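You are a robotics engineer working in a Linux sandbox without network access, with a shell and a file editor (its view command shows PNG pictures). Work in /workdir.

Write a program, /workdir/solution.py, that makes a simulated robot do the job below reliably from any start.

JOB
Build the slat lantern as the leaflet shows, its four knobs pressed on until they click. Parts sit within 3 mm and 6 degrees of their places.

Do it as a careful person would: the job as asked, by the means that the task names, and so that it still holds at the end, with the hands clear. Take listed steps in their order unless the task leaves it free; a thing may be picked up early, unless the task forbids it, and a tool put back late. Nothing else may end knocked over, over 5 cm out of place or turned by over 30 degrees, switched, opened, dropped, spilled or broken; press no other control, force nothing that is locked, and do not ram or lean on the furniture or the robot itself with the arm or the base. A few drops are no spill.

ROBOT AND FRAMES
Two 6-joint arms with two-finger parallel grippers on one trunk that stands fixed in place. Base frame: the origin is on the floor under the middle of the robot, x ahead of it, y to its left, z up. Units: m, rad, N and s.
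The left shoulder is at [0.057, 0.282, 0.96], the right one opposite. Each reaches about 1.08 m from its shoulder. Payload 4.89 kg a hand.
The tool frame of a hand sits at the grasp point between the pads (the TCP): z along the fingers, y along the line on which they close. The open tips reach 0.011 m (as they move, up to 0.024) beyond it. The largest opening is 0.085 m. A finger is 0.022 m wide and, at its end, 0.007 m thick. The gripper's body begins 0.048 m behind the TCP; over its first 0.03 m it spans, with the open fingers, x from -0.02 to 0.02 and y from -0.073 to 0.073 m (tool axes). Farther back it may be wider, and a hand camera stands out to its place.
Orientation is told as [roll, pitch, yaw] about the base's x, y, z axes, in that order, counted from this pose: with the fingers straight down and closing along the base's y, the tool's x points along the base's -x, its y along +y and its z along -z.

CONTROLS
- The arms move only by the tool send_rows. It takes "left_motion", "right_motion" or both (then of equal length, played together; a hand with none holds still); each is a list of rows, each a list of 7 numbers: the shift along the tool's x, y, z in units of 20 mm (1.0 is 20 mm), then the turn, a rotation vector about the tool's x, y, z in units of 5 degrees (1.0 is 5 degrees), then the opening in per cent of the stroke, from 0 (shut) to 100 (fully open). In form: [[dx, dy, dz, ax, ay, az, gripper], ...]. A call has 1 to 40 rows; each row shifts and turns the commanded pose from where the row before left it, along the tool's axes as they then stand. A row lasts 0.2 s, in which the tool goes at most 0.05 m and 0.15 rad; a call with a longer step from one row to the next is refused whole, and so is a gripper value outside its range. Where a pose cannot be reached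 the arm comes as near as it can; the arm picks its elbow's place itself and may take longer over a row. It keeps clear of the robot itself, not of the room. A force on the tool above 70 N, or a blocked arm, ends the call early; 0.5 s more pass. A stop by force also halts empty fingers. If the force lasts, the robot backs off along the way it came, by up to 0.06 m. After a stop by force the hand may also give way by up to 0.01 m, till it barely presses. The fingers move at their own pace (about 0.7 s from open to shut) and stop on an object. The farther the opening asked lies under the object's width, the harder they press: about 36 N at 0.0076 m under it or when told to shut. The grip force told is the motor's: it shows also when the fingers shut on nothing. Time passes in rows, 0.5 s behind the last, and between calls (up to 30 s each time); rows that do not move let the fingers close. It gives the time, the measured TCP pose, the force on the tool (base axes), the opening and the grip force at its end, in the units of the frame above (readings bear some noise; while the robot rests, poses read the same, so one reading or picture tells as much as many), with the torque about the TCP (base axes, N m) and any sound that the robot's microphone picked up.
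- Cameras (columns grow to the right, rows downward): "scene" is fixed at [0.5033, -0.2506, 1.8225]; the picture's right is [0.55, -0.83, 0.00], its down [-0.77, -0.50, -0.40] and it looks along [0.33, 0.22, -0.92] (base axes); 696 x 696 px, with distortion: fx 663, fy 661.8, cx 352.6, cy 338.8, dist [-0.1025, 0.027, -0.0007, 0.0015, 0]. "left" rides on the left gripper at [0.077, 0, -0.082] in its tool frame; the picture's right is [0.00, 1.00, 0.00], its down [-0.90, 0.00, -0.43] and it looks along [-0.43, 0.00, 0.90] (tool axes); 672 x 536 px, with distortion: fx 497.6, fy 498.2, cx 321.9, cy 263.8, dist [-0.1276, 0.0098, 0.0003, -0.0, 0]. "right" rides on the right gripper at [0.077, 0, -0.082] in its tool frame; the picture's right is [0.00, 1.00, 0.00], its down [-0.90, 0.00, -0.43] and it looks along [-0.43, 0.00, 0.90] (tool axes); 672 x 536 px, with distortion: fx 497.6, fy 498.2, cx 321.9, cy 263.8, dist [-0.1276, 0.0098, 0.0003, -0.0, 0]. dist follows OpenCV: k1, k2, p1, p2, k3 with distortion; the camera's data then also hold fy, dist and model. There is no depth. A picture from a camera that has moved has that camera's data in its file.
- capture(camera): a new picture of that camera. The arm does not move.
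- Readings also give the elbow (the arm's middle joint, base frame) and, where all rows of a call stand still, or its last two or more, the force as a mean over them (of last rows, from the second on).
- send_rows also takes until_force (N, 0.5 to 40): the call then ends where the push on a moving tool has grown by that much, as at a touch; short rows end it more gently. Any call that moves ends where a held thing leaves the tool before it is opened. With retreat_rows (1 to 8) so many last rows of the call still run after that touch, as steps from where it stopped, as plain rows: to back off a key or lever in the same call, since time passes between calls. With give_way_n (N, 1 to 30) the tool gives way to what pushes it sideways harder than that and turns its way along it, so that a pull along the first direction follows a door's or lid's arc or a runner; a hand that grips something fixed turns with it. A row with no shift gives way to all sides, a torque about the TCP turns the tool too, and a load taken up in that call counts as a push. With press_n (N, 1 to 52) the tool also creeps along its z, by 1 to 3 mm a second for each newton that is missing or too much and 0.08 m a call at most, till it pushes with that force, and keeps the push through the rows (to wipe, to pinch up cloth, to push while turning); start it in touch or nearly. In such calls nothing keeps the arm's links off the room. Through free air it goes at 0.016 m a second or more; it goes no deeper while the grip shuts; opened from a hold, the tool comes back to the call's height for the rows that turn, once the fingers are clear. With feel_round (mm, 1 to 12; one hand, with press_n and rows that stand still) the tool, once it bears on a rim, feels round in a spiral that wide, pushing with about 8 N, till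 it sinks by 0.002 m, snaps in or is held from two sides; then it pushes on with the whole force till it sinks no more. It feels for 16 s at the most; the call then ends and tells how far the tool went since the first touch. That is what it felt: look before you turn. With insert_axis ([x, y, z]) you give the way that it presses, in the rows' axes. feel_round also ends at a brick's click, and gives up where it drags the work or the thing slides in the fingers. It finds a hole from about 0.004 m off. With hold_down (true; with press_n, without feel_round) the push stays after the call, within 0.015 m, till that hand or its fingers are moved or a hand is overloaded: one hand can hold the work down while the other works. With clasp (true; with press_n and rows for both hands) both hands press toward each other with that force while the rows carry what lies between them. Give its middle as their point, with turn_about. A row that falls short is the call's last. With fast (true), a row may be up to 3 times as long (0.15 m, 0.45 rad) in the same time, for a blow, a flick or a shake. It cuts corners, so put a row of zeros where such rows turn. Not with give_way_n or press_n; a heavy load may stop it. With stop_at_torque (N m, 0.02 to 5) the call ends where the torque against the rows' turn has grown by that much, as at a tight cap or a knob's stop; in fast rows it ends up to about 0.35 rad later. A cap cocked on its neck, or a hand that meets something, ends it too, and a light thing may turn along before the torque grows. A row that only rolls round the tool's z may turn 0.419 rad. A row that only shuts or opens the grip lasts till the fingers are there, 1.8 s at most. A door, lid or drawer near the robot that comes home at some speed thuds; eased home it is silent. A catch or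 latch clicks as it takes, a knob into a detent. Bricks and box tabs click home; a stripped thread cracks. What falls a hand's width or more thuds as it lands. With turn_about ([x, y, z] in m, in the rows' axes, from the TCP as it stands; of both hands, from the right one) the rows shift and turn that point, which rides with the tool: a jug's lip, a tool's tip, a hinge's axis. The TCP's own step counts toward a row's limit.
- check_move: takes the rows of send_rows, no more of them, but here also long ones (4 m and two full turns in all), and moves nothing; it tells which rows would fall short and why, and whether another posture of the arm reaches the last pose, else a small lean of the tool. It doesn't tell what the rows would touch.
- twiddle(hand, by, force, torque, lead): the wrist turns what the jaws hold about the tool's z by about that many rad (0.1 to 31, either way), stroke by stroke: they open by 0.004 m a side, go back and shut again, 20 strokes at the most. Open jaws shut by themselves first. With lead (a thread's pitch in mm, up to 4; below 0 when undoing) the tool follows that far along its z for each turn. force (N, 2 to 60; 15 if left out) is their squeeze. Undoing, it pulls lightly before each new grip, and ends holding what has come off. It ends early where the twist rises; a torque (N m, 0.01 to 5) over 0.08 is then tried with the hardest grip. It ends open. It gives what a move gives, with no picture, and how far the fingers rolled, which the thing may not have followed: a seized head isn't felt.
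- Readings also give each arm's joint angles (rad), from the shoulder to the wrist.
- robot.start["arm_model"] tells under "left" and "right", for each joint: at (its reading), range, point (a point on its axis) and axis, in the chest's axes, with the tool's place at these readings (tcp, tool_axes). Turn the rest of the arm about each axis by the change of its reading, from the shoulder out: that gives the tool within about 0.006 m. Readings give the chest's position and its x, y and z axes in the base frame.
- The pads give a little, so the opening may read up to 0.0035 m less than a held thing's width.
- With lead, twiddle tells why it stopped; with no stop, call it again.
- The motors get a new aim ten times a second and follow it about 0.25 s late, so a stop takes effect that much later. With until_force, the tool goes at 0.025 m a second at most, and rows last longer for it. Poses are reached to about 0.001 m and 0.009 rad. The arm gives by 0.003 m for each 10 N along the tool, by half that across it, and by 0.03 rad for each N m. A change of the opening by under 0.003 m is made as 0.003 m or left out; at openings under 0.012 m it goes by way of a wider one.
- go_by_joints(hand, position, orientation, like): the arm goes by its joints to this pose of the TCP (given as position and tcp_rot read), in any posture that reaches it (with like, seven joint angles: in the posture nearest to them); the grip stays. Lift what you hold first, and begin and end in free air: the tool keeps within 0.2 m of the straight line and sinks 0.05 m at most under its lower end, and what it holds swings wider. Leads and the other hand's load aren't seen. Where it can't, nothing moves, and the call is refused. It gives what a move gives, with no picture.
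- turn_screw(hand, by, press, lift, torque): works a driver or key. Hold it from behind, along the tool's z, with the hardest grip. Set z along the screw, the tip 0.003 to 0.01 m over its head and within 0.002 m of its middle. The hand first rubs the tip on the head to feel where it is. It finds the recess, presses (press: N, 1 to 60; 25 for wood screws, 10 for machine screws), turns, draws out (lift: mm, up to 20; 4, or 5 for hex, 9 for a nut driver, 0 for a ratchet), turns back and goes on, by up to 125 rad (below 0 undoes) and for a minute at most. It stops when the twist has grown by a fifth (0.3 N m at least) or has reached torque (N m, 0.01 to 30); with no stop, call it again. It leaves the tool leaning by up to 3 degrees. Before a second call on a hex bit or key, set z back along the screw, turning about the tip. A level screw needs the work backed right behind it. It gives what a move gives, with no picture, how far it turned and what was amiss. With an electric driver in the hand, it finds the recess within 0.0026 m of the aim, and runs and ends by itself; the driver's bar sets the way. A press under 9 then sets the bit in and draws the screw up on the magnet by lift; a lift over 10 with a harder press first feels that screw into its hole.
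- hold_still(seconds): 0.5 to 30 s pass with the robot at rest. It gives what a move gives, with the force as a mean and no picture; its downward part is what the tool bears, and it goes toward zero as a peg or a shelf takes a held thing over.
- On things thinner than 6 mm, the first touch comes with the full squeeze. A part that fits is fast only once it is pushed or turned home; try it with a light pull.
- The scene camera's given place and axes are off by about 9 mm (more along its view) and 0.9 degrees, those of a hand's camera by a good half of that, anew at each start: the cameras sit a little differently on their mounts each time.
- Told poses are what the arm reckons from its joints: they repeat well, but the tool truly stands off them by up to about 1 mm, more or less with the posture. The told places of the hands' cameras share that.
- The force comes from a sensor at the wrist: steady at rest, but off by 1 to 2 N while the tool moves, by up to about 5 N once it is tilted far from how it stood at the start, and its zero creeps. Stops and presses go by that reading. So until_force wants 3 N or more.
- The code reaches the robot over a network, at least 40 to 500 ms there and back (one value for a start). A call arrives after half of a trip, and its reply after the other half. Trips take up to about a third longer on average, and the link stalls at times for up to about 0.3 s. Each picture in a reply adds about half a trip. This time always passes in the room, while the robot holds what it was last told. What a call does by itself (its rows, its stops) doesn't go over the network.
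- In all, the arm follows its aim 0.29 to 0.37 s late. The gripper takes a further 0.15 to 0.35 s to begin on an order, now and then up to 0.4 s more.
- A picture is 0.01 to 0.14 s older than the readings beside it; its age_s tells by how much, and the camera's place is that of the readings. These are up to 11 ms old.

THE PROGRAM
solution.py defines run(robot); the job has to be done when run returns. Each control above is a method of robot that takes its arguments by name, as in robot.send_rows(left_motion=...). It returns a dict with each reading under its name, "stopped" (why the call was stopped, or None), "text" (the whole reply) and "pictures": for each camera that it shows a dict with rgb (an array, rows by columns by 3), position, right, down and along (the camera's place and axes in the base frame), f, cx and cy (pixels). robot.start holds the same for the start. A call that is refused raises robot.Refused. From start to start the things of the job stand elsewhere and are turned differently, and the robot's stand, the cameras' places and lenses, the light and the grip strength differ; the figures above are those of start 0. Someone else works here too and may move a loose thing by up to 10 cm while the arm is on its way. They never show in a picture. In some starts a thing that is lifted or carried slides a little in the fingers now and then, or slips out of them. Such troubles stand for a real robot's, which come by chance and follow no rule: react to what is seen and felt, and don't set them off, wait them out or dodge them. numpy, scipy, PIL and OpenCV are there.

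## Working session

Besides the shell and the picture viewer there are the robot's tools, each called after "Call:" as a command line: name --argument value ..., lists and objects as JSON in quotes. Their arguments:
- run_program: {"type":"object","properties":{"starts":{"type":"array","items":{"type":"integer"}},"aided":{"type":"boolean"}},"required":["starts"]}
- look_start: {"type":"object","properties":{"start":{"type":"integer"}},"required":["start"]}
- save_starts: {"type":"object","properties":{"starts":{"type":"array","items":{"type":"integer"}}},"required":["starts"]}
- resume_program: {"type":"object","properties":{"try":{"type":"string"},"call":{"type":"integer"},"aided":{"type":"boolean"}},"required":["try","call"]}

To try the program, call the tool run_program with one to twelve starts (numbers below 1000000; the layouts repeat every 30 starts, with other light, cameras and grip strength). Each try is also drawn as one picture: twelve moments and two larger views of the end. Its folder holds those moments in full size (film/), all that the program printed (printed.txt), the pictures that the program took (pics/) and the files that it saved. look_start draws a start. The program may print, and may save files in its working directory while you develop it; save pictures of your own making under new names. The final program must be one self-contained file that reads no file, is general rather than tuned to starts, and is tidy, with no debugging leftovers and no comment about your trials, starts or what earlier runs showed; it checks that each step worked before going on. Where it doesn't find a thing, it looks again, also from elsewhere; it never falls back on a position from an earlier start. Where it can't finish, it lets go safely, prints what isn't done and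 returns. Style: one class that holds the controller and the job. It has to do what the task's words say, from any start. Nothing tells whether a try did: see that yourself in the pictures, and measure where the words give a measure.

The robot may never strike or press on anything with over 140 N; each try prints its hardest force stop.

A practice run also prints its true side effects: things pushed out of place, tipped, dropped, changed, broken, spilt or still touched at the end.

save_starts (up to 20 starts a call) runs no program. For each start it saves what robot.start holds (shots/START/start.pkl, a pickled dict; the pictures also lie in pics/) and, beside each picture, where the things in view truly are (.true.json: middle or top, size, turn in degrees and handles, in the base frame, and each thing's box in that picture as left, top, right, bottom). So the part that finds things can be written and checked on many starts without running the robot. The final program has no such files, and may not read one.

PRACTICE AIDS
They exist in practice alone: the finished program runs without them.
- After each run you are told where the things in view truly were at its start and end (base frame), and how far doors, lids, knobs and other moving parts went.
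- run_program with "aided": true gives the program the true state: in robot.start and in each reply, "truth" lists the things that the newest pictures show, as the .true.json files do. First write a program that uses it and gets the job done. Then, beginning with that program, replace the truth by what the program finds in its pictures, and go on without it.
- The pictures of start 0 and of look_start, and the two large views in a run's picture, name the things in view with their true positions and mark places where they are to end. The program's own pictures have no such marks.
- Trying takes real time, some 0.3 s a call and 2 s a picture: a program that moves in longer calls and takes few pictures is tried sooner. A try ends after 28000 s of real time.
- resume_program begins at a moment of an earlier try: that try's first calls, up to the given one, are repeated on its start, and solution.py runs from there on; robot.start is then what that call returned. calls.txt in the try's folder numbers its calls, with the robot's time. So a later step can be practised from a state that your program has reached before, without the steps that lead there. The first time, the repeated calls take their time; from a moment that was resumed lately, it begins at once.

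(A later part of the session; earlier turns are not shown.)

```bash
cd /workdir/dev; cat p1_geometry.py p3_vision.py
```

```text
"""Builds the slat lantern with two arms, guided by the hand cameras and by touch."""
import functools
import itertools
from types import SimpleNamespace as Record

import cv2
import numpy as np
from scipy.spatial.transform import Rotation

MM = 0.001
DEG = np.pi / 180
X, Y, Z = np.eye(3)


# ---------------------------------------------------------------- poses (4 x 4 matrices)

def shift(x=0.0, y=0.0, z=0.0):
    pose = np.eye(4)
    pose[:3, 3] = x, y, z
    return pose


def turn(axis, angle):
    pose = np.eye(4)
    pose[:3, :3] = cv2.Rodrigues(np.asarray(axis, float) * angle)[0]
    return pose


def screw(twist):
    """The pose of a shift (first three numbers) and a rotation vector (last three)."""
    return shift(*twist[:3]) @ turn(twist[3:], 1.0)


def twist_of(pose):
    return np.r_[pose[:3, 3], Rotation.from_matrix(pose[:3, :3]).as_rotvec()]


def inv(pose):
    out = np.eye(4)
    out[:3, :3] = pose[:3, :3].T
    out[:3, 3] = -pose[:3, :3].T @ pose[:3, 3]
    return out


def apply(pose, points):
    """Points moved by one pose, or by each of several."""
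    origin = pose[..., :3, 3]
    return np.asarray(points) @ np.swapaxes(pose[..., :3, :3], -1, -2) + (origin if pose.ndim == 2 else origin[:, None])


def spot(pose):
    return pose[:3, 3].copy()


def moved_to(pose, point):
    out = pose.copy()
    out[:3, 3] = point
    return out


def raised(pose, height):
    return shift(z=height) @ pose


def heading(pose):
    return np.arctan2(pose[1, 0], pose[0, 0])


def lean(pose):
    return np.arccos(np.clip(abs(pose[2, 2]), 0, 1))


def angle_between(a, b):
    return np.arccos(np.clip((np.sum(a[:3, :3] * b[:3, :3]) - 1) / 2, -1, 1))


def norm(v):
    return np.linalg.norm(v, axis=-1)


def unit(v):
    return v / np.maximum(norm(v), 1e-12)[..., None]


# ---------------------------------------------------------------- shapes
# A shape has solids (boxes and cylinders) and balls that fill them, for hiding and clearance;
# edges (points with tangents); and lathes (round surfaces, whose outline depends on the eye).

def box(x, y, z, paint=None, pose=np.eye(4)):
    lo, hi = np.sort(np.array([x, y, z], float)).T * MM
    return Record(pose=pose @ shift(*(lo + hi) / 2), half=(hi - lo) / 2, round=False, paint=paint)


def rod(radius, z, paint=None, pose=np.eye(4)):
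    half = np.array([radius, radius, (z[1] - z[0]) / 2]) * MM
    return Record(pose=pose @ shift(z=(z[0] + z[1]) / 2 * MM), half=half, round=True, paint=paint)


def line(a, b, step=4.0, weight=1.0, trim=0.8):
    """Edge samples [point, tangent, weight] between two points given in mm."""
    a, b = np.array(a, float), np.array(b, float)
    length = norm(b - a)
    count = max(2, int(round(length / step)))
    along = trim + (np.arange(count) + 0.5) / count * (length - 2 * trim)
    tangent = (b - a) / length
    return np.c_[(a + along[:, None] * tangent) * MM, np.tile(tangent, (count, 1)), np.full(count, weight)]


def loop(corners, z, **options):
    return np.vstack([line((*a, z), (*b, z), **options) for a, b in zip(corners, np.roll(corners, -1, 0))])


def rectangle(half_x, half_y, x=0.0, y=0.0):
    return np.array([(-1, -1), (1, -1), (1, 1), (-1, 1)]) * (half_x, half_y) + (x, y)


def prism(corners, z, foot=0.3, **options):
    """The edges of an upright prism; those of its foot lie in shadow and count less."""
    uprights = [line((*c, z[0]), (*c, z[1]), **options) for c in corners]
    return np.vstack([loop(corners, z[1], **options), loop(corners, z[0], **{**options, "weight": foot}), *uprights])


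def circle(radius, z, x=0.0, y=0.0, count=40, weight=1.0, pose=np.eye(4)):
    a = (np.arange(count) + 0.5) * 2 * np.pi / count
    points = np.c_[x + radius * np.cos(a), y + radius * np.sin(a), np.full(count, z)] * MM
    return np.c_[apply(pose, points), np.c_[-np.sin(a), np.cos(a), 0 * a] @ pose[:3, :3].T, np.full(count, weight)]


def lathe(profile, step=2.0, pose=np.eye(4)):
    """A round surface from its profile, a list of (radius, height) in mm."""
    profile = np.array(profile, float)
    samples = np.vstack([line((a[0], 0, a[1]), (b[0], 0, b[1]), step, trim=0) for a, b in zip(profile, profile[1:])])
    normals = unit(np.diff(profile, axis=0))[:, ::-1] * (1, -1)
    return Record(pose=pose, r=samples[:, 0], z=samples[:, 2], dr=samples[:, 3], dz=samples[:, 5],
                  bends=[(circle(*bend), below, above) for bend, below, above in zip(profile[1:-1], normals, normals[1:])])


def balls_in(solid, largest):
    """Balls [centre, radius] that fill a solid's outer layer."""
    radius = min(solid.half.min(), largest)
    core = solid.half - radius
    axes = [np.linspace(-c, c, int(np.ceil(2 * c / max(1.7 * radius, 0.75 * largest) - 1e-6)) + 1) for c in core]
    centres = np.array(list(itertools.product(*axes)))
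    centres = centres[(np.abs(centres) > core - 1e-6).any(1)]
    if solid.round:
        centres[:, :2] = unit(centres[:, :2]) * np.abs(centres[:, :2]).max(1, keepdims=True)
    return np.c_[apply(solid.pose, centres), np.full(len(centres), radius)]


def shape(solids, edges=(), lathes=(), ball=8 * MM):
    balls = [balls_in(solid, ball) for solid in solids]
    return Record(solids=pack(solids), paints=[solid.paint for solid in solids], lathes=lathes,
                  edges=np.vstack([np.zeros((0, 7)), *edges]), balls=np.vstack(balls),
                  ball_paints=np.repeat([str(solid.paint) for solid in solids], [len(b) for b in balls]))


def pack(solids):
    return Record(pose=np.array([s.pose for s in solids]).reshape(-1, 4, 4),
                  half=np.array([s.half for s in solids]).reshape(-1, 3),
                  round=np.array([s.round for s in solids], bool))


def solids_of(things):
    """The solids of these things, in the frame that their poses are given in."""
    if not things:
        return pack([])
    return Record(pose=np.concatenate([t.pose @ t.shape.solids.pose for t in things]),
                  half=np.concatenate([t.shape.solids.half for t in things]),
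                  round=np.concatenate([t.shape.solids.round for t in things]))


def carried_balls(pose, form):
    return np.c_[apply(pose, form.balls[:, :3]), form.balls[:, 3]]


def moved_edges(pose, edges):
    return np.c_[apply(pose, edges[:, :3]), edges[:, 3:6] @ pose[:3, :3].T, edges[:, 6]]


def merged(things):
    """One shape for several things, in the frame of the first."""
    parts = [Record(shape=t.shape, pose=inv(things[0].pose) @ t.pose) for t in things]
    return Record(solids=solids_of(parts), paints=[paint for p in parts for paint in p.shape.paints],
                  lathes=[Record(**{**vars(surface), "pose": p.pose @ surface.pose}) for p in parts for surface in p.shape.lathes],
                  edges=np.vstack([moved_edges(p.pose, p.shape.edges) for p in parts]),
                  balls=np.vstack([carried_balls(p.pose, p.shape) for p in parts]),
                  ball_paints=np.concatenate([p.shape.ball_paints for p in parts]))


def local_points(solids, points):
    """Points in the frame of each solid: an array of solids by points by 3."""
    return (points[None] - solids.pose[:, None, :3, 3]) @ solids.pose[:, :3, :3]


def distances(solids, points):
    """Signed distances, solids by points."""
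    p = np.abs(local_points(solids, points))
    q = p - solids.half[:, None]
    q[solids.round, :, 0] = norm(p[solids.round, :, :2]) - solids.half[solids.round, None, 0]
    q[solids.round, :, 1] = -1
    return norm(np.maximum(q, 0)) + np.minimum(q.max(-1), 0)


def hidden(solids, eye, points, grow):
    """Which points the solids, grown by so much, hide from the eye."""
    if not len(solids.half) or not len(points):
        return np.zeros(len(points), bool)
    start = local_points(solids, eye[None])
    ray = local_points(solids, points) - start
    ray[np.abs(ray) < 1e-9] = 1e-9
    half = solids.half[:, None] + grow
    a, b = (-half - start) / ray, (half - start) / ray
    enter, leave = np.minimum(a, b).max(-1), np.maximum(a, b).min(-1)
    r = solids.round
    if r.any():
        s, d = start[r, :, :2], ray[r, :, :2]
        dd, sd = (d * d).sum(-1), (s * d).sum(-1)
        square = sd * sd - dd * ((s * s).sum(-1) - half[r, :, 0] ** 2)
        root = np.sqrt(np.maximum(square, 0))
        enter[r] = np.maximum(enter[r], np.where(square > 0, (-sd - root) / dd, np.inf))
        leave[r] = np.minimum(leave[r], (-sd + root) / dd)
    return ((enter < leave) & (leave > 0) & (enter < 1 - (max(grow, 0) * 3) / norm(points - eye))).any(0)


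def outline(form, eye):
    """The edge samples of a shape that can be seen from an eye given in its frame."""
    rows = [form.edges]
    for surface in form.lathes:
        e = apply(inv(surface.pose), eye)
        cosine = (surface.r + (e[2] - surface.z) * surface.dr / surface.dz) / max(norm(e[:2]), 1e-9)
        ok = np.abs(cosine) < 1
        r, z, dr, dz = surface.r[ok], surface.z[ok], surface.dr[ok], surface.dz[ok]
        found = []
        for side in (-1, 1):
            a = np.arctan2(e[1], e[0]) + side * np.arccos(cosine[ok])
            points = np.c_[r * np.cos(a), r * np.sin(a), z]
            tangents = unit(np.cross(np.c_[dz * np.cos(a), dz * np.sin(a), -dr], points - e))
            found.append(np.c_[points, tangents, np.ones(len(r))])
        for ring, below, above in surface.bends:
            sight = np.c_[((e - ring[:, :3])[:, :2] * unit(ring[:, :2])).sum(1), e[2] - ring[:, 2]]
            found.append(ring[(sight @ below) * (sight @ above) < 0])
        rows.append(moved_edges(surface.pose, np.vstack(found)))
    rows = np.vstack(rows)
    return rows[~hidden(form.solids, eye, rows[:, :3], -0.15 * MM)]


# ---------------------------------------------------------------- fitting shapes to pictures

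GAMMA = 2.2
FAINT_EDGE = 2.5     # grey levels a pixel
EDGE_NOISE = 1.0     # pixels; neighbouring samples err alike


def make_view(picture, tool, width, mount):
    """A hand camera's picture, with the pose and the opening of its hand."""
    rgb = picture["rgb"].astype(np.float32)
    return Record(rgb=rgb, image=cv2.GaussianBlur((rgb / 255) ** GAMMA, (0, 0), 0.6), edges=edge_field(rgb),
                  heed=np.ones(rgb.shape[:2], np.float32), upright_weight=1, paints=None,
                  focal=np.array([picture["f"], picture["fy"]]), centre=np.array([picture["cx"], picture["cy"]]), dist=picture["dist"],
                  tool=tool, mount=mount, gripper=Record(shape=gripper_shape(round(width, 4)), pose=tool))


def project(view, points):
    """Pixels of points given in the camera's frame."""
    depth = np.maximum(points[..., 2], 1e-3)
    x, y = points[..., 0] / depth, points[..., 1] / depth
    k1, k2, p1, p2, k3 = view.dist
    r2 = np.minimum(x * x + y * y, 1.5)
    gain = 1 + r2 * (k1 + r2 * (k2 + r2 * k3))
    u = x * gain + 2 * p1 * x * y + p2 * (r2 + 2 * x * x)
    v = y * gain + p1 * (r2 + 2 * y * y) + 2 * p2 * x * y
    return np.stack([u, v], -1) * view.focal + view.centre


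def camera_of(view):
    return view.tool @ view.mount.pose


def pixels_of(view, points):
    return project(view, apply(inv(camera_of(view)), points))


def sight_lines(view):
    """The direction in which each pixel looks."""
    height, width = view.image.shape[:2]
    pixels = np.dstack(np.meshgrid(np.arange(width), np.arange(height))).astype(np.float32)
    lens = np.array([[view.focal[0], 0, view.centre[0]], [0, view.focal[1], view.centre[1]], Z])
    flat = cv2.undistortPoints(pixels.reshape(-1, 1, 2), lens, np.array(view.dist)).reshape(pixels.shape)
    return np.dstack([flat, np.ones((height, width))]) @ camera_of(view)[:3, :3].T


def in_picture(view, pixels, border):
    return ((pixels > border) & (pixels < np.array(view.image.shape[1::-1]) - 1 - border)).all(-1)


def sample(image, pixels):
    flat = pixels.reshape(-1, pixels.shape[-2], 2).astype(np.float32)
    out = cv2.remap(image, flat[..., 0], flat[..., 1], cv2.INTER_LINEAR, borderMode=cv2.BORDER_REPLICATE)
    return out.reshape(pixels.shape[:-1] + image.shape[2:])


def seen_edges(view, thing, others):
    """The edge samples of a thing that this view should show, with their pixels and normals."""
    camera = camera_of(view)
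    rows = outline(thing.shape, apply(inv(thing.pose), spot(camera)))
    to_camera = inv(camera) @ thing.pose
    pixels = project(view, apply(to_camera, rows[:, :3]))
    along = project(view, apply(to_camera, rows[:, :3] + rows[:, 3:6] * MM)) - pixels
    scale = view.focal[0] * MM / np.maximum(apply(to_camera, rows[:, :3])[:, 2], 1e-3)
    ok = in_picture(view, pixels, 5) & (norm(along) > 0.2 * scale)
    blockers = solids_of([t for t in [*others, view.gripper] if t is not thing])
    ok[ok] = ~hidden(blockers, spot(camera), apply(thing.pose, rows[ok, :3]), 0.6 * MM)
    along = unit(along[ok])
    return Record(view=view, points=rows[ok, :3], weight=rows[ok, 6] * np.maximum(view.upright_weight, along[:, 0] ** 2),
                  pixels=pixels[ok], normals=np.c_[-along[:, 1], along[:, 0]])


def match_edges(edges, span):
    """Finds for each sample the picture's edge within span pixels along its normal."""
    steps = np.arange(-np.ceil(span) - 1.5, np.ceil(span) + 1.6, 0.5)
    along = np.c_[edges.normals[:, 1], -edges.normals[:, 0]]
    grid = edges.pixels[:, None] + steps[None, :, None] * edges.normals[:, None]
    profile = sum(sample(edges.view.image, grid + k * along[:, None]) for k in (-1.5, -0.5, 0.5, 1.5)) / 4
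    heed = sample(edges.view.heed, grid[:, 2:-2])
    slope = norm(profile[:, 3:] - profile[:, :-3])
    slope = slope[:, 1:] + slope[:, :-1]
    grey = 255 * profile ** (1 / GAMMA)
    contrast = norm(grey[:, 5:-1] - grey[:, 1:-5]) / 2 * heed[:, 1:-1]
    offsets = steps[2:-2]
    middle = slope[:, 1:-1]
    peak = (middle >= slope[:, :-2]) & (middle > slope[:, 2:])
    merit = peak * np.sqrt(contrast) * np.exp(-0.5 * (offsets[1:-1] / (0.8 * span)) ** 2)
    best = merit.argmax(1)
    index = np.arange(len(best))
    a, b, c = slope[index, best], slope[index, best + 1], slope[index, best + 2]
    edges.offset = offsets[best + 1] + np.clip(0.25 * (c - a) / np.maximum(2 * b - a - c, 1e-9), -0.5, 0.5)
    edges.strength = np.where(merit.max(1) > 0, contrast[index, best], 0)
    edges.trust = np.clip((edges.strength - FAINT_EDGE) / (3 * FAINT_EDGE), 0, 1)
    edges.found = edges.pixels + edges.offset[:, None] * edges.normals


def fit(jobs, others=(), mount=None, spans=(5, 3, 2, 1.5)):
    """Moves things, and the camera on its mount if given, till their edges match the pictures.

    A job has a thing, its views, and the frame and spread (six numbers) in which it may move.
    Each job gets its support: the share of its edges that the pictures bear out.
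    """
    size = 6 * len(jobs) + 6
    spread = np.concatenate([job.spread for job in jobs] + [mount.spread if mount else np.zeros(6)])
    free = spread > 0
    state = np.zeros(size)
    starts = [job.thing.pose for job in jobs]
    mount_start = mount.pose if mount else None
    for span in spans:
        matched = []
            for view in job.views:
                edges = seen_edges(view, job.thing, others)
                if len(edges.points):
                    match_edges(edges, span)
                    matched.append((k, edges))
        for _ in range(3):
            normal = np.diag(1 / np.where(free, spread, 1) ** 2)
            pull = -normal @ state
            for k, edges in matched:
                job, view = jobs[k], edges.view
                to_camera = inv(camera_of(view))
                world = apply(job.thing.pose, edges.points)
                local = apply(to_camera, world)
                pixels = project(view, local)
                edges.miss = ((edges.found - pixels) * edges.normals).sum(1)
                slope = np.stack([((project(view, local + 1e-5 * axis) - pixels) * edges.normals).sum(1) / 1e-5
                                  for axis in (X, Y, Z)], 1)
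                rows = np.zeros((len(local), size))
                in_frame = slope @ (to_camera @ job.frame)[:3, :3]
                rows[:, 6 * k:6 * k + 6] = np.c_[in_frame, np.cross(apply(inv(job.frame), world) - state[6 * k:6 * k + 3], in_frame)]
                if mount is view.mount:
                    rows[:, -6:] = -np.c_[slope, np.cross(local, slope)]
                weight = edges.weight * edges.trust / (1 + (edges.miss / (0.25 * span)) ** 2) ** 2 / EDGE_NOISE ** 2
                normal += rows.T @ (rows * weight[:, None])
                pull += rows.T @ (weight * edges.miss)
            if free.any():
                state[free] += np.linalg.solve(normal[np.ix_(free, free)], pull[free])
                job.thing.pose = job.frame @ screw(state[6 * k:6 * k + 6]) @ inv(job.frame) @ starts[k]
            if mount:
                mount.pose = mount_start @ screw(state[-6:])
        job.edges = [edges for index, edges in matched if index == k]
        job.seen = sum(e.weight.sum() for e in job.edges)
        job.support = sum((e.weight * np.minimum(1, 3 * e.trust) * (np.abs(e.miss) < 1.0)).sum() for e in job.edges) / max(job.seen, 1e-6)
    return jobs


def job_for(thing, views, spread, frame=None):
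    """A fitting job; the spread is given in mm and degrees, about the thing's foot in the base's axes."""
    frame = shift(*spot(thing.pose)) if frame is None else frame
    return Record(thing=thing, views=views, frame=frame, spread=np.array(spread) * np.repeat([MM, DEG], 3))


def align(job, others=()):
    """Tries a grid of moves within the job's spread and keeps the one that lies best on edges."""
    edge_sets = [e for e in (seen_edges(view, job.thing, others) for view in job.views) if len(e.points)]
    if not edge_sets:
        return
    moves = []
    for edges in edge_sets:
        keep = slice(None, None, max(1, len(edges.points) * len(edge_sets) // 160))
        edges.points, edges.weight, edges.pixels, edges.normals = edges.points[keep], edges.weight[keep], edges.pixels[keep], edges.normals[keep]
        moves.append(np.stack([pixels_of(edges.view, apply(job.frame @ screw(0.01 * job.spread * axis) @ inv(job.frame) @ job.thing.pose, edges.points))
                               - edges.pixels for axis in np.eye(6)]) * 100)
    reach = np.max([np.percentile(norm(move), 80, axis=1) for move in moves], 0)
    counts = np.minimum(np.ceil(reach / 1.6), 14).astype(int)
    while np.prod(2 * counts + 1) > 12000:
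        counts[counts.argmax()] -= 1
    grid = np.array(list(itertools.product(*[np.linspace(-1, 1, 2 * n + 1) if n else [0.0] for n in counts])))
    score = 0
    for edges, move in zip(edge_sets, moves):
        pixels = edges.pixels + np.tensordot(grid, move, 1)
        field = sample(edges.view.edges, pixels)
        nx, ny = edges.normals.T
        across = np.sqrt(np.maximum(field[..., 0] * nx * nx + 2 * field[..., 1] * nx * ny + field[..., 2] * ny * ny, 0))
        score = score + (across / (across + 4 * FAINT_EDGE) * in_picture(edges.view, pixels, 1)) @ edges.weight
    best = grid[(score * (1 - 0.03 * (grid ** 2).mean(1))).argmax()]
    job.thing.pose = job.frame @ screw(best * job.spread) @ inv(job.frame) @ job.thing.pose


def edge_field(image):
    """The colour gradient's structure tensor (xx, xy, yy) at each pixel."""
    smooth = cv2.GaussianBlur(image, (0, 0), 1.0)
    gx, gy = cv2.Scharr(smooth, -1, 1, 0) / 32, cv2.Scharr(smooth, -1, 0, 1) / 32
    return np.dstack([(gx * gx).sum(2), (gx * gy).sum(2), (gy * gy).sum(2)])


def calibrate(views):
    """Finds where a hand's camera sits, from the finger pads in its pictures; tells how well they fit."""
    mount = views[0].mount
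    pads = Record(shape=views[0].gripper.shape, pose=np.eye(4))
    in_tool = [Record(**{**vars(view), "tool": np.eye(4), "gripper": pads}) for view in views]
    mount.spread = np.repeat([4 * MM, 0.6 * DEG], 3)
    best = 0, CAMERA_MOUNT
    for height in (0, 8, -8, 16, -16, 4, -4, 12, -12):
        mount.pose = shift(z=height * MM) @ CAMERA_MOUNT
        for spread in ((12, 12, 6), (3, 2, 5), (1, 1, 2)):
            align(job_for(pads, in_tool, [*spread, 0, 0, 0]))
            mount.pose, pads.pose = inv(pads.pose) @ mount.pose, np.eye(4)
        job, = fit([job_for(pads, in_tool, [0] * 6)], mount=mount, spans=(5, 4, 3, 2, 1.5))
        best = max(best, (job.support, mount.pose), key=lambda entry: entry[0])
        if best[0] > 0.95:
            break
    mount.pose = best[1]
    return best[0]
```

```bash
cd /workdir/dev; export OMP_NUM_THREADS=1; (python mock.py > ../tmp/mock.txt 2>&1 &); cat p5_arm.py
```

```text
# ---------------------------------------------------------------- reach, clearance and routes

STROKE = 0.085
UPPER_ARM, FOREARM = 0.425, 0.392
WRIST_OFFSET, WRIST_LINK, WRIST_TO_TCP = 0.134, 0.1, 0.242
STRETCH = 0.8           # the most that a plan may ask between the shoulder and the forearm's end
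ROLL_LIMIT = 2.8        # of the last joint
TILT_LIMIT = 63 * DEG   # of the tool, from straight down
CROSSING = 0.24         # how far a hand may go over to the other arm's side
ROOMY = 30 * MM         # more clearance than this is of no use
DOWN = np.diag([-1.0, 1, -1, 1])


def pointing(yaw, tilt):
    """A tool that points down, leaning by tilt toward the heading yaw; its camera is on the rear side."""
    return turn(Z, yaw) @ turn(Y, -tilt) @ DOWN


def posture(arm, tools):
    """How an arm stands at each of these tool poses."""
    along = tools[:, :3, 2]
    wrist = tools[:, :3, 3] - WRIST_TO_TCP * along - arm.shoulder
    pan = np.arctan2(wrist[:, 1], wrist[:, 0]) + arm.side * np.arcsin(np.minimum(WRIST_OFFSET / norm(wrist[:, :2]), 1))
    out = np.c_[np.cos(pan), np.sin(pan), 0 * pan]
    back = unit(np.cross(np.cross(Z, out), along))
    bend = wrist + WRIST_LINK * back
    end = out * (bend * out).sum(1, keepdims=True) + bend * Z
    stretch = norm(end)
    pitch = np.arcsin(end[:, 2] / stretch) + np.arccos(np.clip((UPPER_ARM ** 2 + stretch ** 2 - FOREARM ** 2) / (2 * UPPER_ARM * stretch), -1, 1))
    elbow = UPPER_ARM * (out * np.cos(pitch)[:, None] + Z * np.sin(pitch)[:, None])
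    links = [(elbow + share * (end - elbow), 0.05) for share in np.arange(0, 0.9, 0.125)]
    links += [(end, 0.06), ((end + bend) / 2, 0.05), (bend, 0.06), ((bend + wrist) / 2, 0.05), (wrist, 0.06)]
    links += [(wrist + length * along, 0.044) for length in (0.05, 0.085, 0.12)]
    return Record(out=out, back=back, stretch=stretch,
                  roll=np.arctan2((np.cross(back, tools[:, :3, 0]) * along).sum(1), (back * tools[:, :3, 0]).sum(1)),
                  centres=np.stack([centre for centre, _ in links], 1) + arm.shoulder, radii=np.array([r for _, r in links]))


def within_reach(arm, tools, limit=STRETCH):
    """These poses, each drawn toward the shoulder as far as its reach demands."""
    tools = np.array(tools)
    for _ in range(4):
        state = posture(arm, tools)
        tools[:, :3, 3] -= np.maximum(state.stretch - limit, 0)[:, None] * state.out
    return tools


def hand_balls(arm, width, load=None, grip=None):
    """Balls that fill a hand, its camera and what it holds, in the tool frame."""
    balls = [gripper_shape(round(width, 3)).balls, carried_balls(CAMERA_MOUNT, CAMERA), carried_balls(arm.mount.pose, CAMERA)]
    return np.vstack(balls + ([carried_balls(inv(grip), load.shape)] if load else []))


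def gap(solids, centres, radii):
    """The least distance between balls and solids, up to ROOMY."""
    if not len(solids.half):
        return ROOMY
    lo, hi = (centres - radii[:, None]).min(0), (centres + radii[:, None]).max(0)
    size = (np.abs(solids.pose[:, :3, :3]) @ solids.half[:, :, None])[:, :, 0] + ROOMY
    near = ((solids.pose[:, :3, 3] + size > lo) & (solids.pose[:, :3, 3] - size < hi)).all(1)
    nearby = Record(pose=solids.pose[near], half=solids.half[near], round=solids.round[near])
    return (distances(nearby, centres) - radii).min(initial=ROOMY)


def clearance(arm, tools, balls, solids):
    """For each tool pose, the gap between the arm with its hand and the solids."""
    tools = np.array(tools)
    state = posture(arm, tools)
    links = (distances(solids, state.centres.reshape(-1, 3)).reshape(-1, *state.centres.shape[:2]) - state.radii).min((0, 2), initial=ROOMY)
    return np.minimum(links, [gap(solids, centres, balls[:, 3]) for centres in apply(tools, balls[:, :3])])


def between(start, goal, share):
    return start @ screw(share * twist_of(inv(start) @ goal))


def sweep(arm, start, goal):
    """Poses along the line between two, turning the way that the last joint allows."""
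    rolls = posture(arm, np.array([start, goal])).roll
    count = 2 + int(max(norm(spot(goal) - spot(start)) / 0.012, max(np.ptp(rolls), angle_between(start, goal)) / 0.08))
    tools = np.linspace(start, goal, count)
    along = tools[:, :3, 2] = unit(tools[:, :3, 2])
    back, roll = posture(arm, tools).back, np.linspace(*rolls, count)[:, None]
    tools[:, :3, 0] = back * np.cos(roll) + np.cross(along, back) * np.sin(roll)
    tools[:, :3, 1] = np.cross(along, tools[:, :3, 0])
    return tools


def paced(tools, gaps):
    """One pose for each row along a leg of a route: slow at its ends and where it is tight."""
    lengths = norm(np.diff(tools[:, :3, 3], axis=0))
    angles = np.array([angle_between(a, b) for a, b in zip(tools, tools[1:])])
    swept = lengths + 0.12 * angles
    to_end = np.minimum(swept.cumsum(), swept[::-1].cumsum()[::-1])
    step = np.minimum(0.01 + 1.5 * np.maximum(np.minimum(gaps[1:], gaps[:-1]), 0), 0.006 + 0.7 * to_end)
    times = np.r_[0, np.max([swept / step, lengths / 0.045, angles / 0.135], 0).cumsum()]
    places = np.interp(np.linspace(0, times[-1], int(np.ceil(times[-1])) + 1)[1:], times, np.arange(len(tools)))
    return [between(tools[int(p)], tools[min(int(p) + 1, len(tools) - 1)], p % 1) for p in places]


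def route(arm, start, goal, balls, solids, least):
    """Row poses of a short, roomy way from start to goal, with at least this much clearance, or None."""
    limit = max(STRETCH, *posture(arm, np.array([start, goal])).stretch)
    least = min(least, clearance(arm, [start, goal], balls, solids).min() - MM)
    best, lowest = None, np.inf
    for height in (None, *(max(start[2, 3], goal[2, 3]) + np.array([0, 0.025, 0.05, 0.08, 0.12, 0.17, 0.23]))):
        tops = [] if height is None else within_reach(arm, [raised(end, height - end[2, 3]) for end in (start, goal)], limit)
        corners = [start, *tops, goal]
        legs = [within_reach(arm, sweep(arm, a, b), limit) for a, b in zip(corners, corners[1:]) if not np.allclose(a, b)]
        cost = 0.012 * sum(len(leg) for leg in legs)
        if cost >= lowest:
            break
        gaps = [clearance(arm, leg, balls, solids) for leg in legs]
        cost += sum((0.4 * (1 - g / ROOMY) ** 3).sum() for g in gaps)
        if cost < lowest and all(g.min() > least for g in gaps):
            best, lowest = [pose for leg, g in zip(legs, gaps) for pose in paced(leg, g)], cost
    return best


# ---------------------------------------------------------------- grips

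HOVER = 12 * MM         # of a carried part over the mouth of its seat
BACK_OFF = 70 * MM      # of an empty hand from its grip


def pinch(width, opening, height, tilt, yaw=0, along=0, depth=8, rest=UPRIGHT, snug=False):
    """A grip whose fingertips end at this height over the part's origin (mm and degrees), for a part that rests so.

    A snug grip is a last resort, in which the fingers may graze a neighbour.
    """
    pads = shift(along * MM, 0, (height + depth * (np.cos(tilt * DEG) + np.sin(abs(tilt) * DEG))) * MM)
    pose = inv(rest) @ turn(Z, yaw * DEG) @ pads @ pointing(0, tilt * DEG) @ shift(z=depth * MM - tip_reach(width * MM))
    return Record(pose=pose, width=width * MM, opening=opening * MM, cost=abs(tilt) / 40 + 2 * snug, room=(-1 if snug else 2.5) * MM)


TILTS = 0, 10, 20, 30, 40
GRIPS = {
    "fingertips": [pinch(0, 0, 0, tilt) for tilt in TILTS],
    "base": [pinch(0, 0, 25, tilt, depth=5) for tilt in TILTS],
    "rack": [pinch(56, 74, 10, tilt, along=along) for tilt in TILTS for along in (-62, 0)],
    "dish": [pinch(52, 70, 7, tilt) for tilt in TILTS],
    "candle": [pinch(38, 58, 42, tilt) for tilt in TILTS],
    "knob": [pinch(22, 38, 4, tilt) for tilt in TILTS],
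    "frame": [pinch(16, 40, 35, tilt) for tilt in TILTS],
    "post": [pinch(24, 40, 85, tilt, yaw) for tilt in TILTS for yaw in (0, 90, 180, 270)],
    "slat": [pinch(6, 14, 22, tilt, along=-8) for tilt in TILTS[:3]],
}
SLANTS = 30, 40, 50, 60, 75, 90, -40, -50, -60, -75, -90     # grips that suit a part both lying and standing
FALLEN_GRIPS = {
    "dish": [pinch(52, 70, 3, tilt, rest=rest) for tilt in SLANTS for rest in (UPRIGHT, UPSIDE_DOWN["dish"])],
    "candle": [pinch(38, 58, 34, tilt) for tilt in SLANTS],
    "knob": [*[pinch(22, 38, 6.5, tilt, depth=3) for tilt in SLANTS],
             *[pinch(23.5, 36, 4, tilt, yaw, rest=shift(-MM) @ LYING["knob"]) for tilt in (0, 15, 30, 45) for yaw in (90, 270)],
             *[pinch(26, 42, 3, tilt, yaw + askew, rest=shift(-MM) @ LYING["knob"])
               for tilt in (40, 55) for yaw in range(0, 360, 90) for askew in (-28, 28)]],
    "post": [pinch(24, 40, height, tilt, yaw, depth=4) for tilt in SLANTS for height in (80, 50) for yaw in (0, 90, 180, 270)],
    "slat": [*[pinch(6, 18, 16, tilt, along=-30 * np.sign(tilt)) for tilt in (0, 30, 40, 50, -40, -50, -60)],
             pinch(6, 18, 24, 0, along=-34), *[pinch(39, 50, 1.6, 0, along=along, rest=LYING["slat"]) for along in (-34, 34)],
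             *[pinch(39, 54, 1.6 - abs(tilt) / 50, tilt, along=-20 * np.sign(tilt), rest=LYING["slat"]) for tilt in (0, 15, -15, 30, 40, -40, -50, -60)]],
}
SNUG_GRIPS = {
    "slat": [pinch(6, 12.5, height, tilt, along=-8, snug=True) for tilt in TILTS[:3] for height in (28, 32)],
    "post": [pinch(24, 31, height, 90, yaw, depth=4, snug=True) for height in (20, 60, 100) for yaw in (0, 90, 180, 270)],
}


def grips_for(part, snug=True):
    grips = FALLEN_GRIPS.get(family(part), []) if fallen(part) else GRIPS[family(part)]
    return grips + snug * SNUG_GRIPS.get(family(part), [])


def same_poses(part, pose):
    """The poses in which a part can be gripped just as in this one."""
    count = {"post": 1, "slat": 2, "frame": 2, "rack": 2}.get(family(part), 24)
    poses = [pose @ turn(Z, k * 2 * np.pi / count) for k in range(count)]
    return np.array(poses + [flipped(part, pose) for pose in poses if family(part) == "slat" and fallen(part)])


def strain(arm, tools):
    """How awkward each tool pose is for an arm; infinite if it is out of reach."""
    state = posture(arm, tools)
    cost = 20 * np.maximum(state.stretch - 0.76, 0) + 0.1 * np.abs(state.roll)
    within = (state.stretch <= STRETCH) & (np.abs(state.roll) <= ROLL_LIMIT) & (-tools[:, 2, 2] > np.cos(TILT_LIMIT))
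    crossed = (-arm.side * np.c_[tools[:, 1, 3], state.centres[:, :, 1]]).max(1)
    return np.where(within & (crossed < CROSSING), cost, np.inf)


def overreach(arm, tools, easy):
    return 10 * max(0, posture(arm, tools).stretch.max() - easy)


def easiest(arm, grip, poses, lift, floor, solids, limit=np.inf):
    """Of these poses of a part, the one where an arm best takes or leaves it: (cost, index) or None.

    The open hand comes and goes along its fingers; the loaded one moves straight up or down by lift.
    """
    tools = poses @ grip.pose
    costs = np.maximum(strain(arm, tools), strain(arm, raised(tools, lift)))
    empty, shut = hand_balls(arm, grip.opening), hand_balls(arm, grip.width)
    best = None
    for index in np.argsort(costs):
        tool = tools[index]
        if costs[index] >= limit:
            break
        if min(clearance(arm, [tool], balls, floor)[0] for balls in (empty, shut)) < 1.5 * MM:
            continue
        way_in = within_reach(arm, [tool @ shift(z=-share * BACK_OFF) for share in (0, 0.25, 0.5, 1)])
        room = clearance(arm, way_in, empty, solids).min()
        if room > grip.room:
            room = min(room, *clearance(arm, [raised(tool, share * lift) for share in (0, 0.33, 0.67, 1)], shut, solids))
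        cost = costs[index] + 2 * max(0, 1 - room / (14 * MM)) ** 2
        if room > grip.room and cost < limit:
            best, limit = (cost, index), cost
    return best


def nudges(part, solids, table):
    """Free moves of a part, drawn under the fingertips or pushed by them.

    Each tells where the fingertips begin, their stroke, how far the part goes, and the room that it gains.
    """
    centres, radii = apply(part.pose, part.shape.balls[:, :3]), part.shape.balls[:, 3]
    middle = centres[part.shape.ball_paints == part.shape.paints[0]].mean(0)
    top = (centres[:, 2] + radii)[norm((centres - middle)[:, :2]) < radii + 6 * MM].max(initial=middle[2])
    low = (middle[2] + (centres[:, 2] - radii).min()) / 2 + 1.5 * MM
    lengthwise = np.r_[np.linalg.svd((centres - middle)[:, :2])[2][0], 0]

    def room(offset):
        to_edge = apply(inv(table.pose), centres + offset)[:, 0]
        return np.minimum(np.min([*distances(solids, centres + offset), to_edge], 0) - radii, ROOMY)

    for yaw in range(0, 360, 30):
        way = apply(turn(Z, yaw * DEG), lengthwise)
        behind = middle - (((middle - centres) @ way + radii).max() + 16 * MM) * way
        for length in range(9, 118, 9):
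            offset = length * MM * way
            if room(offset).min() < min(room(0).min(), 0) - 2.5 * MM:
                break
            gain = room(offset).mean() - room(0).mean()
            if length in (18, 36, 72, 117) and part.name not in ROUND:
                yield Record(drawn=True, point=np.r_[middle[:2], top], stroke=offset, offset=offset, gain=gain / 2)
            if length in (18, 36) and yaw % 90 == 0:
                yield Record(drawn=False, point=np.r_[behind[:2], low], stroke=offset + 7 * MM * way, offset=offset, gain=gain)
```

```bash
cd /workdir/dev; cat p4_search.py
```

```text
# ---------------------------------------------------------------- finding things

# Middle and spread of log(red / green), log(blue / green) and log(green), against the table's grey.
PAINTS = {
    "grey": ((0, 0, -0.1), (0.012, 0.012, 0.11)),
    "paper": ((0.005, -0.005, 0.38), (0.02, 0.02, 0.07)),
    "glare": ((-0.01, -0.02, 0.42), (0.02, 0.028, 0.05)),
    "white": ((0.03, -0.045, 0.1), (0.012, 0.012, 0.17)),
    "wax": ((0.04, -0.13, 0.2), (0.02, 0.025, 0.13)),
    "walnut": ((0.32, -0.23, -0.8), (0.05, 0.07, 0.22)),
    "beech": ((0.24, -0.33, -0.2), (0.03, 0.05, 0.17)),
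    "brass": ((0.33, -0.85, -0.35), (0.08, 0.17, 0.3)),
    "red": ((0.8, -0.11, -1.0), (0.11, 0.06, 0.35)),
    "yellow": ((0.24, -0.95, -0.3), (0.05, 0.15, 0.3)),
    "teal": ((-0.8, 0.05, -0.45), (0.17, 0.05, 0.35)),
}


def paints_of(view):
    """For each paint, how much each pixel looks like it (0 to 1)."""
    if view.paints is None:
        tone = np.log(cv2.GaussianBlur(view.rgb, (0, 0), 1.0) + 8)
        tone[..., ::2] -= tone[..., 1:2]
        tone = tone[..., (0, 2, 1)]
        pixels = pixels_of(view, np.array(list(itertools.product(np.arange(0.68, 0.97, 0.01), np.arange(-0.6, 0.6, 0.01), [TABLE_TOP]))))
        for patch in (tone[tuple(pixels[in_picture(view, pixels, 2), ::-1].T.astype(int))], tone[::8, ::8].reshape(-1, 3)):
            patch = patch[((patch > (-0.35, -0.17, 4.5)) & (patch < (0.19, 0.35, np.inf))).all(1)]
            if len(patch) > 40:
                tone = tone - np.median(patch, 0)
                break
        brightest = np.inf, np.inf, max(tone[..., 2].max(), 0.15)
        paints = {paint: (1 / (1 + (norm((tone - np.minimum(middle, brightest)) / spread) / 2.8) ** 8)).astype(np.float32)
                  for paint, (middle, spread) in PAINTS.items()}
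        view.paints = {**paints, "any post": paints["white"] + paints["walnut"], "any slat": sum(paints[paint] for paint in LAYERS),
                       **{pale: np.maximum(paints[pale], paints["glare"] - paints["grey"]) for pale in ("white", "wax")}}
    return view.paints


def focused(view, part):
    """A view of a held part. It stresses the level edges, which move if the part slips, and a slat's own paint."""
    heed = cv2.dilate(paints_of(view)[part.shape.paints[0]], np.ones((7, 7), np.uint8)) if "slat" in part.name else view.heed
    return Record(**{**vars(view), "heed": heed, "edges": view.edges * heed[..., None] ** 2, "upright_weight": 0.15})


def unexplained(view, known):
    """The pixels that show neither the fingers nor a thing that is known already."""
    paints = paints_of(view)
    free = np.ones(view.rgb.shape[:2], np.float32)
    for thing in [view.gripper, *known]:
        cover = np.zeros(free.shape, np.uint8)
        for pose, half in zip(thing.shape.solids.pose, thing.shape.solids.half):
            corners = apply(inv(camera_of(view)) @ thing.pose @ pose, np.array(list(itertools.product(*np.outer(half, (-1, 0, 1))))))
            corners = corners[corners[:, 2] > 0.6 * norm(corners)]
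            if len(corners) > 2:
                cv2.fillConvexPoly(cover, cv2.convexHull(project(view, corners).astype(np.int32)), 1)
        own = set(thing.shape.paints) - {None}
        if own and "paper" not in own:
            cover *= sum(paints[paint] for paint in own) > 0.2
        free *= 1 - cv2.dilate(cover, np.ones((5, 5), np.uint8))
    return free


def likeness(thing, views, others):
    """The share of a thing's visible bulk that shows its paint, and the share that is visible."""
    points = apply(thing.pose, thing.shape.balls[:, :3])
    hits = seen = 0
    for view in views:
        pixels = pixels_of(view, points)
        ok = in_picture(view, pixels, 2)
        ok[ok] = ~hidden(solids_of([t for t in [view.gripper, *others] if t is not thing]), spot(camera_of(view)), points[ok], MM)
        for paint in set(thing.shape.paints) - {None}:
            mine = ok & (thing.shape.ball_paints == paint)
            if mine.any():
                hits += sample(paints_of(view)[paint], pixels[None, mine]).sum()
                seen += mine.sum()
    return hits / max(seen, 1), seen / len(points)


def guesses(form, rests, views, known, floor, region):
    """Poses on a level floor at which the colours that are not yet explained suit a shape."""
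    size = norm(np.ptp(form.balls[:, :3], axis=0)) / 2 + form.balls[:, 3].max()
    cell = np.clip(size / 18, 3 * MM, 8 * MM)
    pad = int((size * 2 + 0.03) / cell)
    xs, ys = (np.arange(lo - pad * cell, hi + pad * cell, cell) for lo, hi in zip(*region))
    free = [unexplained(view, known) for view in views]

    @functools.cache
    def evidence(paint, level, inside):
        points = np.dstack([*np.meshgrid(xs, ys, indexing="ij"), np.full((len(xs), len(ys)), floor + level * 2 * cell)])
        total = 0
        for view, mask in zip(views, free):
            pixels, paints = pixels_of(view, points), paints_of(view)
            field = paints[paint] - 0.7 * paints["grey"] if inside else -0.5 * paints[paint]
            total = total + sample(field * mask, pixels) * in_picture(view, pixels, 1)
        return total.astype(np.float32)

    found = []
    for rest, first, last in rests:
        painted = np.flatnonzero(form.ball_paints != "None")
        painted = np.random.default_rng(0).permutation(painted)[:100]
        points = apply(rest, form.balls[painted, :3])
        ring = np.array(list(itertools.product(*[np.linspace(-size - 0.02, size + 0.02, 31)] * 2, [0])))
        apart = distances(solids_of([Record(shape=form, pose=rest)]), ring + 6 * MM * Z).min(0)
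        ring = ring[(apart > 6 * MM) & (apart < 8 * MM + size / 8)]
        ring = ring[::max(1, len(ring) // 30)]
        probes = [(p, str(paint), True, 1 / len(points)) for p, paint in zip(points, form.ball_paints[painted])]
        probes += [(p, form.paints[0], False, 1 / len(ring)) for p in ring]
        yaws = np.linspace(first, last, max(1, int((last - first) * DEG * size / cell / 2)), endpoint=False) * DEG
        for half in np.array_split(yaws, 2 if last - first > 180 else 1):
            scores = np.zeros((len(half), len(xs) - 2 * pad, len(ys) - 2 * pad), np.float32)
            for score, yaw in zip(scores, half):
                for point, paint, inside, weight in probes:
                    i, j = pad + np.round(apply(turn(Z, yaw), point)[:2] / cell).astype(int)
                    score += np.float32(weight) * evidence(paint, round(point[2] / cell / 2), inside)[i:i + score.shape[0], j:j + score.shape[1]]
            for _ in range(4):
                k, i, j = np.unravel_index(scores.argmax(), scores.shape)
                found.append((scores[k, i, j], shift(xs[i + pad], ys[j + pad], floor) @ turn(Z, half[k]) @ rest))
                near = int(min(0.6 * size, 0.02) / cell) + 2
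                scores[:, max(0, i - near):i + near, max(0, j - near):j + near] = -1
    found.sort(key=lambda entry: -entry[0])
    return [pose for score, pose in found if score > max(0.1, 0.6 * found[0][0])][:12]


def settle(thing, views, others, spread, rough=True):
    """Fits one thing to the views and gives the share of its edges that they bear out."""
    spread = np.array(spread, float)
    if thing.name in ROUND and not fallen(thing):
        spread[5] = 0
    for share in (1, 0.4) if rough else ():
        align(job_for(thing, views, spread * share * (1, 1, 0, 0, 0, 1)), others)
    job, = fit([job_for(thing, views, spread)], others)
    return job.support if job.seen > 15 else 0


def settle_turned(thing, views, others, spread):
    """As settle, for a post or the frame: each is nearly the same after a quarter turn about its axis."""
    options = [Record(**{**vars(thing), "pose": thing.pose @ turn(Z, k * 90 * DEG)}) for k in range(2 if thing.name == "frame" else 4)]
    supports = [settle(option, views, others, spread, rough=False) for option in options]
    thing.pose = options[int(np.argmax(supports))].pose
    return max(supports)


def frame_paper(leaflet, views):
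    """Moves the leaflet to where it has paper just within its rim and none just beyond."""
    rim = leaflet.shape.edges[::2]
    outward = rim[:, :3] - rim[:, :3].mean(0)
    outward = unit(outward - (outward * rim[:, 3:6]).sum(1, keepdims=True) * rim[:, 3:6])
    free = [unexplained(view, []) for view in views]
    for scale in (1, 0.3):
        steps = np.linspace(-scale, scale, 15)
        poses = np.array([shift(0.05 * x, 0.07 * y) @ leaflet.pose @ turn(Z, 10 * DEG * a) for x in steps for y in steps for a in steps])
        score = 0
        for view, mask in zip(views, free):
            inner, outer = (pixels_of(view, apply(poses, rim[:, :3] + side * 8 * MM * scale * outward)) for side in (-1, 1))
            seen = in_picture(view, inner, 1) * in_picture(view, outer, 1) * sample(mask, inner) * sample(mask, outer)
            score = score + ((sample(paints_of(view)["paper"], inner) - sample(paints_of(view)["paper"], outer)) * seen).sum(1)
        leaflet.pose = poses[score.argmax()]


def blanks_in(name, pose):
    """Stand-ins for all that a rack holds at first; other things hold nothing."""
    blank, places = STOCK.get(name, (None, []))
    return [new_thing(blank, pose @ place) for place in places]


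def find(name, views, known, region, floor=TABLE_TOP, form=None, rests=None):
    """The best match for a kind of thing that rests on a level floor within a region, or None."""
    form = form or merged([new_thing(name, UPRIGHT), *blanks_in(name, UPRIGHT)])
    best, merit = None, 0
    for pose in guesses(form, rests or KINDS[name].rests, views, known, floor, region):
        thing = Record(name=name, shape=form, pose=pose)
        if name == "leaflet":
            frame_paper(thing, views)
        support = settle(thing, views, known, (12, 12, 0.5, 0, 0, 9), rough=name != "leaflet")
        if name == "frame":
            support = settle_turned(thing, views, known, (2, 2, 0.5, 0, 0, 2))
        like, _ = likeness(thing, views, known)
        overlap = -(distances(solids_of(known), apply(thing.pose, form.balls[:, :3])) - form.balls[:, 3]).min(initial=1)
        if support > 0.5 and like > 0.35 and overlap < 4 * MM and support * (1 + like) > merit:
            best, merit = new_thing(name, thing.pose), support * (1 + like)
    return best


def tumbled(name, views, known, region):
    """Poses, turned any way, in which a part fills the patches of its paint; they are bred from random ones."""
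    form, random = KINDS[name].shape, np.random.default_rng(0)
    body = form.balls[form.ball_paints == form.paints[0]]
    lo, hi = (body[:, :3] - body[:, 3:]).min(0), (body[:, :3] + body[:, 3:]).max(0)
    half = (hi - lo) / 2
    probes = np.array(list(itertools.product(*[np.linspace(-0.9 * h, 0.9 * h, 2 + 2 * int(h / 0.016)) for h in half])))
    if name in ROUND:
        probes[:, :2] = unit(probes[:, :2]) * np.abs(probes[:, :2]).max(1, keepdims=True)
    probes = probes[distances(form.solids, probes + (lo + hi) / 2).min(0) < MM]
    fields, rays = [], []
    for view in views:
        eye, ways = spot(camera_of(view)), sight_lines(view)
        mask = paints_of(view)[form.paints[0]] * unexplained(view, known)
        if form.paints[0] == "walnut":      # the floor beyond the table looks the same
            ground = eye + ways * (TABLE_TOP - eye[2]) / np.minimum(ways[..., 2:], -1e-6)
            mask *= (ground[..., 0] > region[0][0]) & (np.abs(ground[..., 1]) < 0.66)
        fields.append(cv2.GaussianBlur(mask - 0.5 * paints_of(view)["grey"], (0, 0), 1.5))
        rays += [(eye, way) for way in random.choice(ways[mask > 0.6], 40)] if (mask > 0.6).sum() > 50 else []

    def evidence(points):
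        pixels = [pixels_of(view, points) for view in views]
        return sum(sample(field, p) * in_picture(view, p, 1) for view, field, p in zip(views, fields, pixels))

    cells = np.stack(np.meshgrid(*[np.arange(*span, 0.007) for span in (*zip(*region), (TABLE_TOP + 0.003, TABLE_TOP + 0.19))]), -1)
    weights = np.maximum(evidence(cells.reshape(len(cells), -1, 3)).ravel().astype(float), 0.01) ** 8
    seeds = random.choice(cells.reshape(-1, 3), 3000, p=weights / weights.sum())
    eyes, ways = np.array(rays).reshape(-1, 2, 3).transpose(1, 0, 2)
    for _ in range(3 if rays else 0):
        turns = Rotation.random(len(seeds), random)
        middles = seeds + random.normal(0, 0.012, seeds.shape) - (name == "frame") * turns.apply(random.choice(probes, len(seeds)))
        for scale in np.geomspace(1, 0.06, 14):
            axes = turns.as_matrix()
            points = middles[:, None] + probes @ axes.transpose(0, 2, 1)
            start, way = (eyes - middles[:, None]) @ axes, ways @ axes
            a, b = (-half - MM - start) / way, (half + MM - start) / way
            covered = (np.minimum(a, b).max(-1) < np.maximum(a, b).min(-1)).mean(1)
            score = evidence(points).mean(1) / len(views) + covered - 50 * np.maximum(TABLE_TOP - points[..., 2].min(1), 0)
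            best = np.argsort(-score)[np.arange(2000) % 100]
            fresh = scale * (np.arange(2000) >= 100)[:, None]
            middles = middles[best] + fresh * random.normal(0, 0.008, (2000, 3))
            turns = Rotation.from_rotvec(fresh * random.normal(0, 0.25, (2000, 3))) * turns[best]
        yield screw(np.r_[middles[0], turns[0].as_rotvec()]) @ shift(*-(lo + hi) / 2)


def floors(known, region):
    """The heights of the table and of the flat tops on it, each with its share of a region."""
    yield TABLE_TOP, region
    for thing in known:
        corners = apply(thing.pose, thing.shape.balls[:, :3])[:, :2]
        lo, hi = np.maximum(region[0], corners.min(0) - 0.01), np.minimum(region[1], corners.max(0) + 0.01)
        if thing.name in ("base", "frame", *STOCK) and (hi - lo).min() > 0.02:
            yield thing.pose[2, 3] + 2 * thing.shape.solids.half[0, 2], (lo, hi)


def placings(part, views, known, region):
    """Poses worth trying for a part that has fallen: at rest on a level floor, and then leaning any way."""
    for (floor, area), rest in itertools.product(floors(known, region), KINDS[part.name].rests):
        found = find(part.name, views, known, area, floor, rests=[rest])
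        yield from [found.pose] if found else []
    for pose in tumbled(part.name, views, known, region) if part.name != "knob" else ():
        ways = [pose if pose[2, 2] > 0 else flipped(part, pose)]
        middle = apply(pose, HEIGHTS[family(part)] / 2 * Z)
        if family(part) == "slat" and abs(pose[2, 1]) > 0.8:
            ways.insert(0, shift(*middle - 2.85 * MM * Z) @ turn(Z, heading(pose)) @ LYING["slat"])
        if family(part) == "post" and lean(pose) > 75 * DEG:
            ways.insert(0, shift(*middle - 12 * MM * Z) @ turn(Z, np.arctan2(pose[1, 2], pose[0, 2])) @ LYING["post"])
        if part.name == "frame" or family(part) != "slat" and lean(pose) > 40 * DEG:
            ways += [flipped(part, way) for way in ways]
        quarters = {"post": 4, "frame": 2}.get(family(part), 1)
        yield from [way @ turn(Z, k * 90 * DEG) for way in ways for k in range(quarters)]


def find_anyhow(part, views, known, region, hints):
    """The pose of a part that may have fallen, or None. The hints are poses to try first."""
    def room(pose):
        balls = carried_balls(pose, part.shape)
        return min(gap(solids_of(known), balls[:, :3], balls[:, 3]), (balls[:, 2] - balls[:, 3]).min() - TABLE_TOP)

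    def edges_borne_out(pose):
        job, = fit([job_for(new_thing(part.name, pose), views, (1, 1, 1, 1, 1, 1))], known)
        return job.seen * (job.support - 0.5)

    middle, extent = part.shape.balls[:, :3].mean(0), np.ptp(part.shape.balls[:, :3], axis=0)
    best, merit = None, 0.66 if part.name in ROUND else 0.55
    for count, pose in enumerate(itertools.chain(hints, placings(part, views, known, region))):
        trial = new_thing(part.name, pose)
        level = abs(np.sin(2 * lean(pose))) < 0.02 if KINDS[part.name].rests else np.abs(pose[2, :2]).max() > 0.9999
        if level and count >= len(hints) and room(pose) < -4 * MM:
            continue
        turning = np.zeros(3) if level else np.array([12, 12, 0]) if part.name in ROUND else np.where(extent > 0.9 * extent.max(), 12, 3)
        for share in (2.5, 1, 0.4)[part.name != "frame":]:
            align(job_for(trial, views, np.r_[[3 * share] * 3, min(share, 1) * turning], trial.pose @ shift(*middle)), known)
        tipping = 0.2 if level else 4
        support = settle(trial, views, known, (3, 3, 3, tipping, tipping, 4), rough=False) + 0.05 * level
        if support > merit and room(trial.pose) < 6 * MM and likeness(trial, views, known)[0] > 0.25:
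            best, merit = trial, support
        if merit > 0.85 and count < len(hints):
            break
    if best and part.name == "dish":    # it has the same outline either way up
        return max(best.pose, flipped(part, best.pose), key=edges_borne_out)
    return best and best.pose


def top_of(table):
    """The region of the table's top on which things may lie."""
    return spot(table.pose)[:2] + (0.01, -0.68), spot(table.pose)[:2] + (0.62, 0.68)


def find_table(views):
    """The table is the grey area; its near edge and its left end place it."""
    xs, ys = np.arange(0.45, 0.95, 0.005), np.arange(-0.4, 0.95, 0.005)
    points = np.dstack([*np.meshgrid(xs, ys, indexing="ij"), np.full((len(xs), len(ys)), TABLE_TOP)])
    grey = 0
    for view in views:
        pixels, paints = pixels_of(view, points), paints_of(view)
        field = paints["grey"] + paints["paper"] - 0.4
        grey = grey + sample(field * unexplained(view, []), pixels) * in_picture(view, pixels, 1)
    covered = grey[::-1].cumsum(0)[::-1].cumsum(1)
    i, j = np.unravel_index(covered.argmax(), covered.shape)
    table = new_thing("table", shift(xs[i], ys[j] - 0.698, TABLE_TOP))
    return table if settle(table, views, [], (15, 25, 0, 0, 0, 3)) > 0.4 else None


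def stock_of(rack, views, known):
    """The posts or slats that stand in a rack, told apart by their colours."""
    blanks = blanks_in(rack.name, rack.pose)
    stock = []
    for blank in blanks:
        others = known + [b for b in blanks if b is not blank]
        names = ("corner post", "door post") if rack.name == "post rack" else [f"{paint} slat" for paint in LAYERS]
        options = [new_thing(name, blank.pose, rack) for name in names]
        likes = [likeness(option, views, others)[0] for option in options]
        if max(likes) > 0.35:
            stock.append(options[int(np.argmax(likes))])
    return stock


def notches(post, view, others):
    """For each side of a post's top, how much darker its middle is than its flanks; NaN where that is hidden."""
    spots = np.array([(x, y, POST_TOP / MM + 0.3) for y in (-7.5, -6, -2, -1, 0, 1, 2, 6, 7.5) for x in (7.5, 8.7, 10)]) * MM
    middle = np.abs(spots[:, 1]) < 3 * MM
    blockers = solids_of([post, view.gripper, *others])
    depths = np.full(4, np.nan)
    for side in range(4):
        points = apply(post.pose @ turn(Z, side * 90 * DEG), spots)
        pixels = pixels_of(view, points)
        ok = in_picture(view, pixels, 2) & ~hidden(blockers, spot(camera_of(view)), points + 0.5 * MM * Z, 0.5 * MM)
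        tone = np.log(sample(view.rgb, pixels[None])[0].sum(1) + 10)
        if (ok & middle).sum() > 5 and (ok & ~middle).sum() > 3:
            depths[side] = np.median(tone[ok & ~middle]) - np.median(tone[ok & middle])
    return depths


def turn_by_grooves(post, views, others):
    """Turns a post in quarter turns till its grooves lie where the views show notches. Tells whether that is clear."""
    evidence = sum(np.nan_to_num(np.clip(notches(post, view, others), 0, 0.5) - 0.2) for view in views)
    scores = evidence + (post.name == "corner post") * np.roll(evidence, -1)
    post.pose = post.pose @ turn(Z, scores.argmax() * 90 * DEG)
    return np.ptp(np.sort(scores)[-2:]) > 0.15
```

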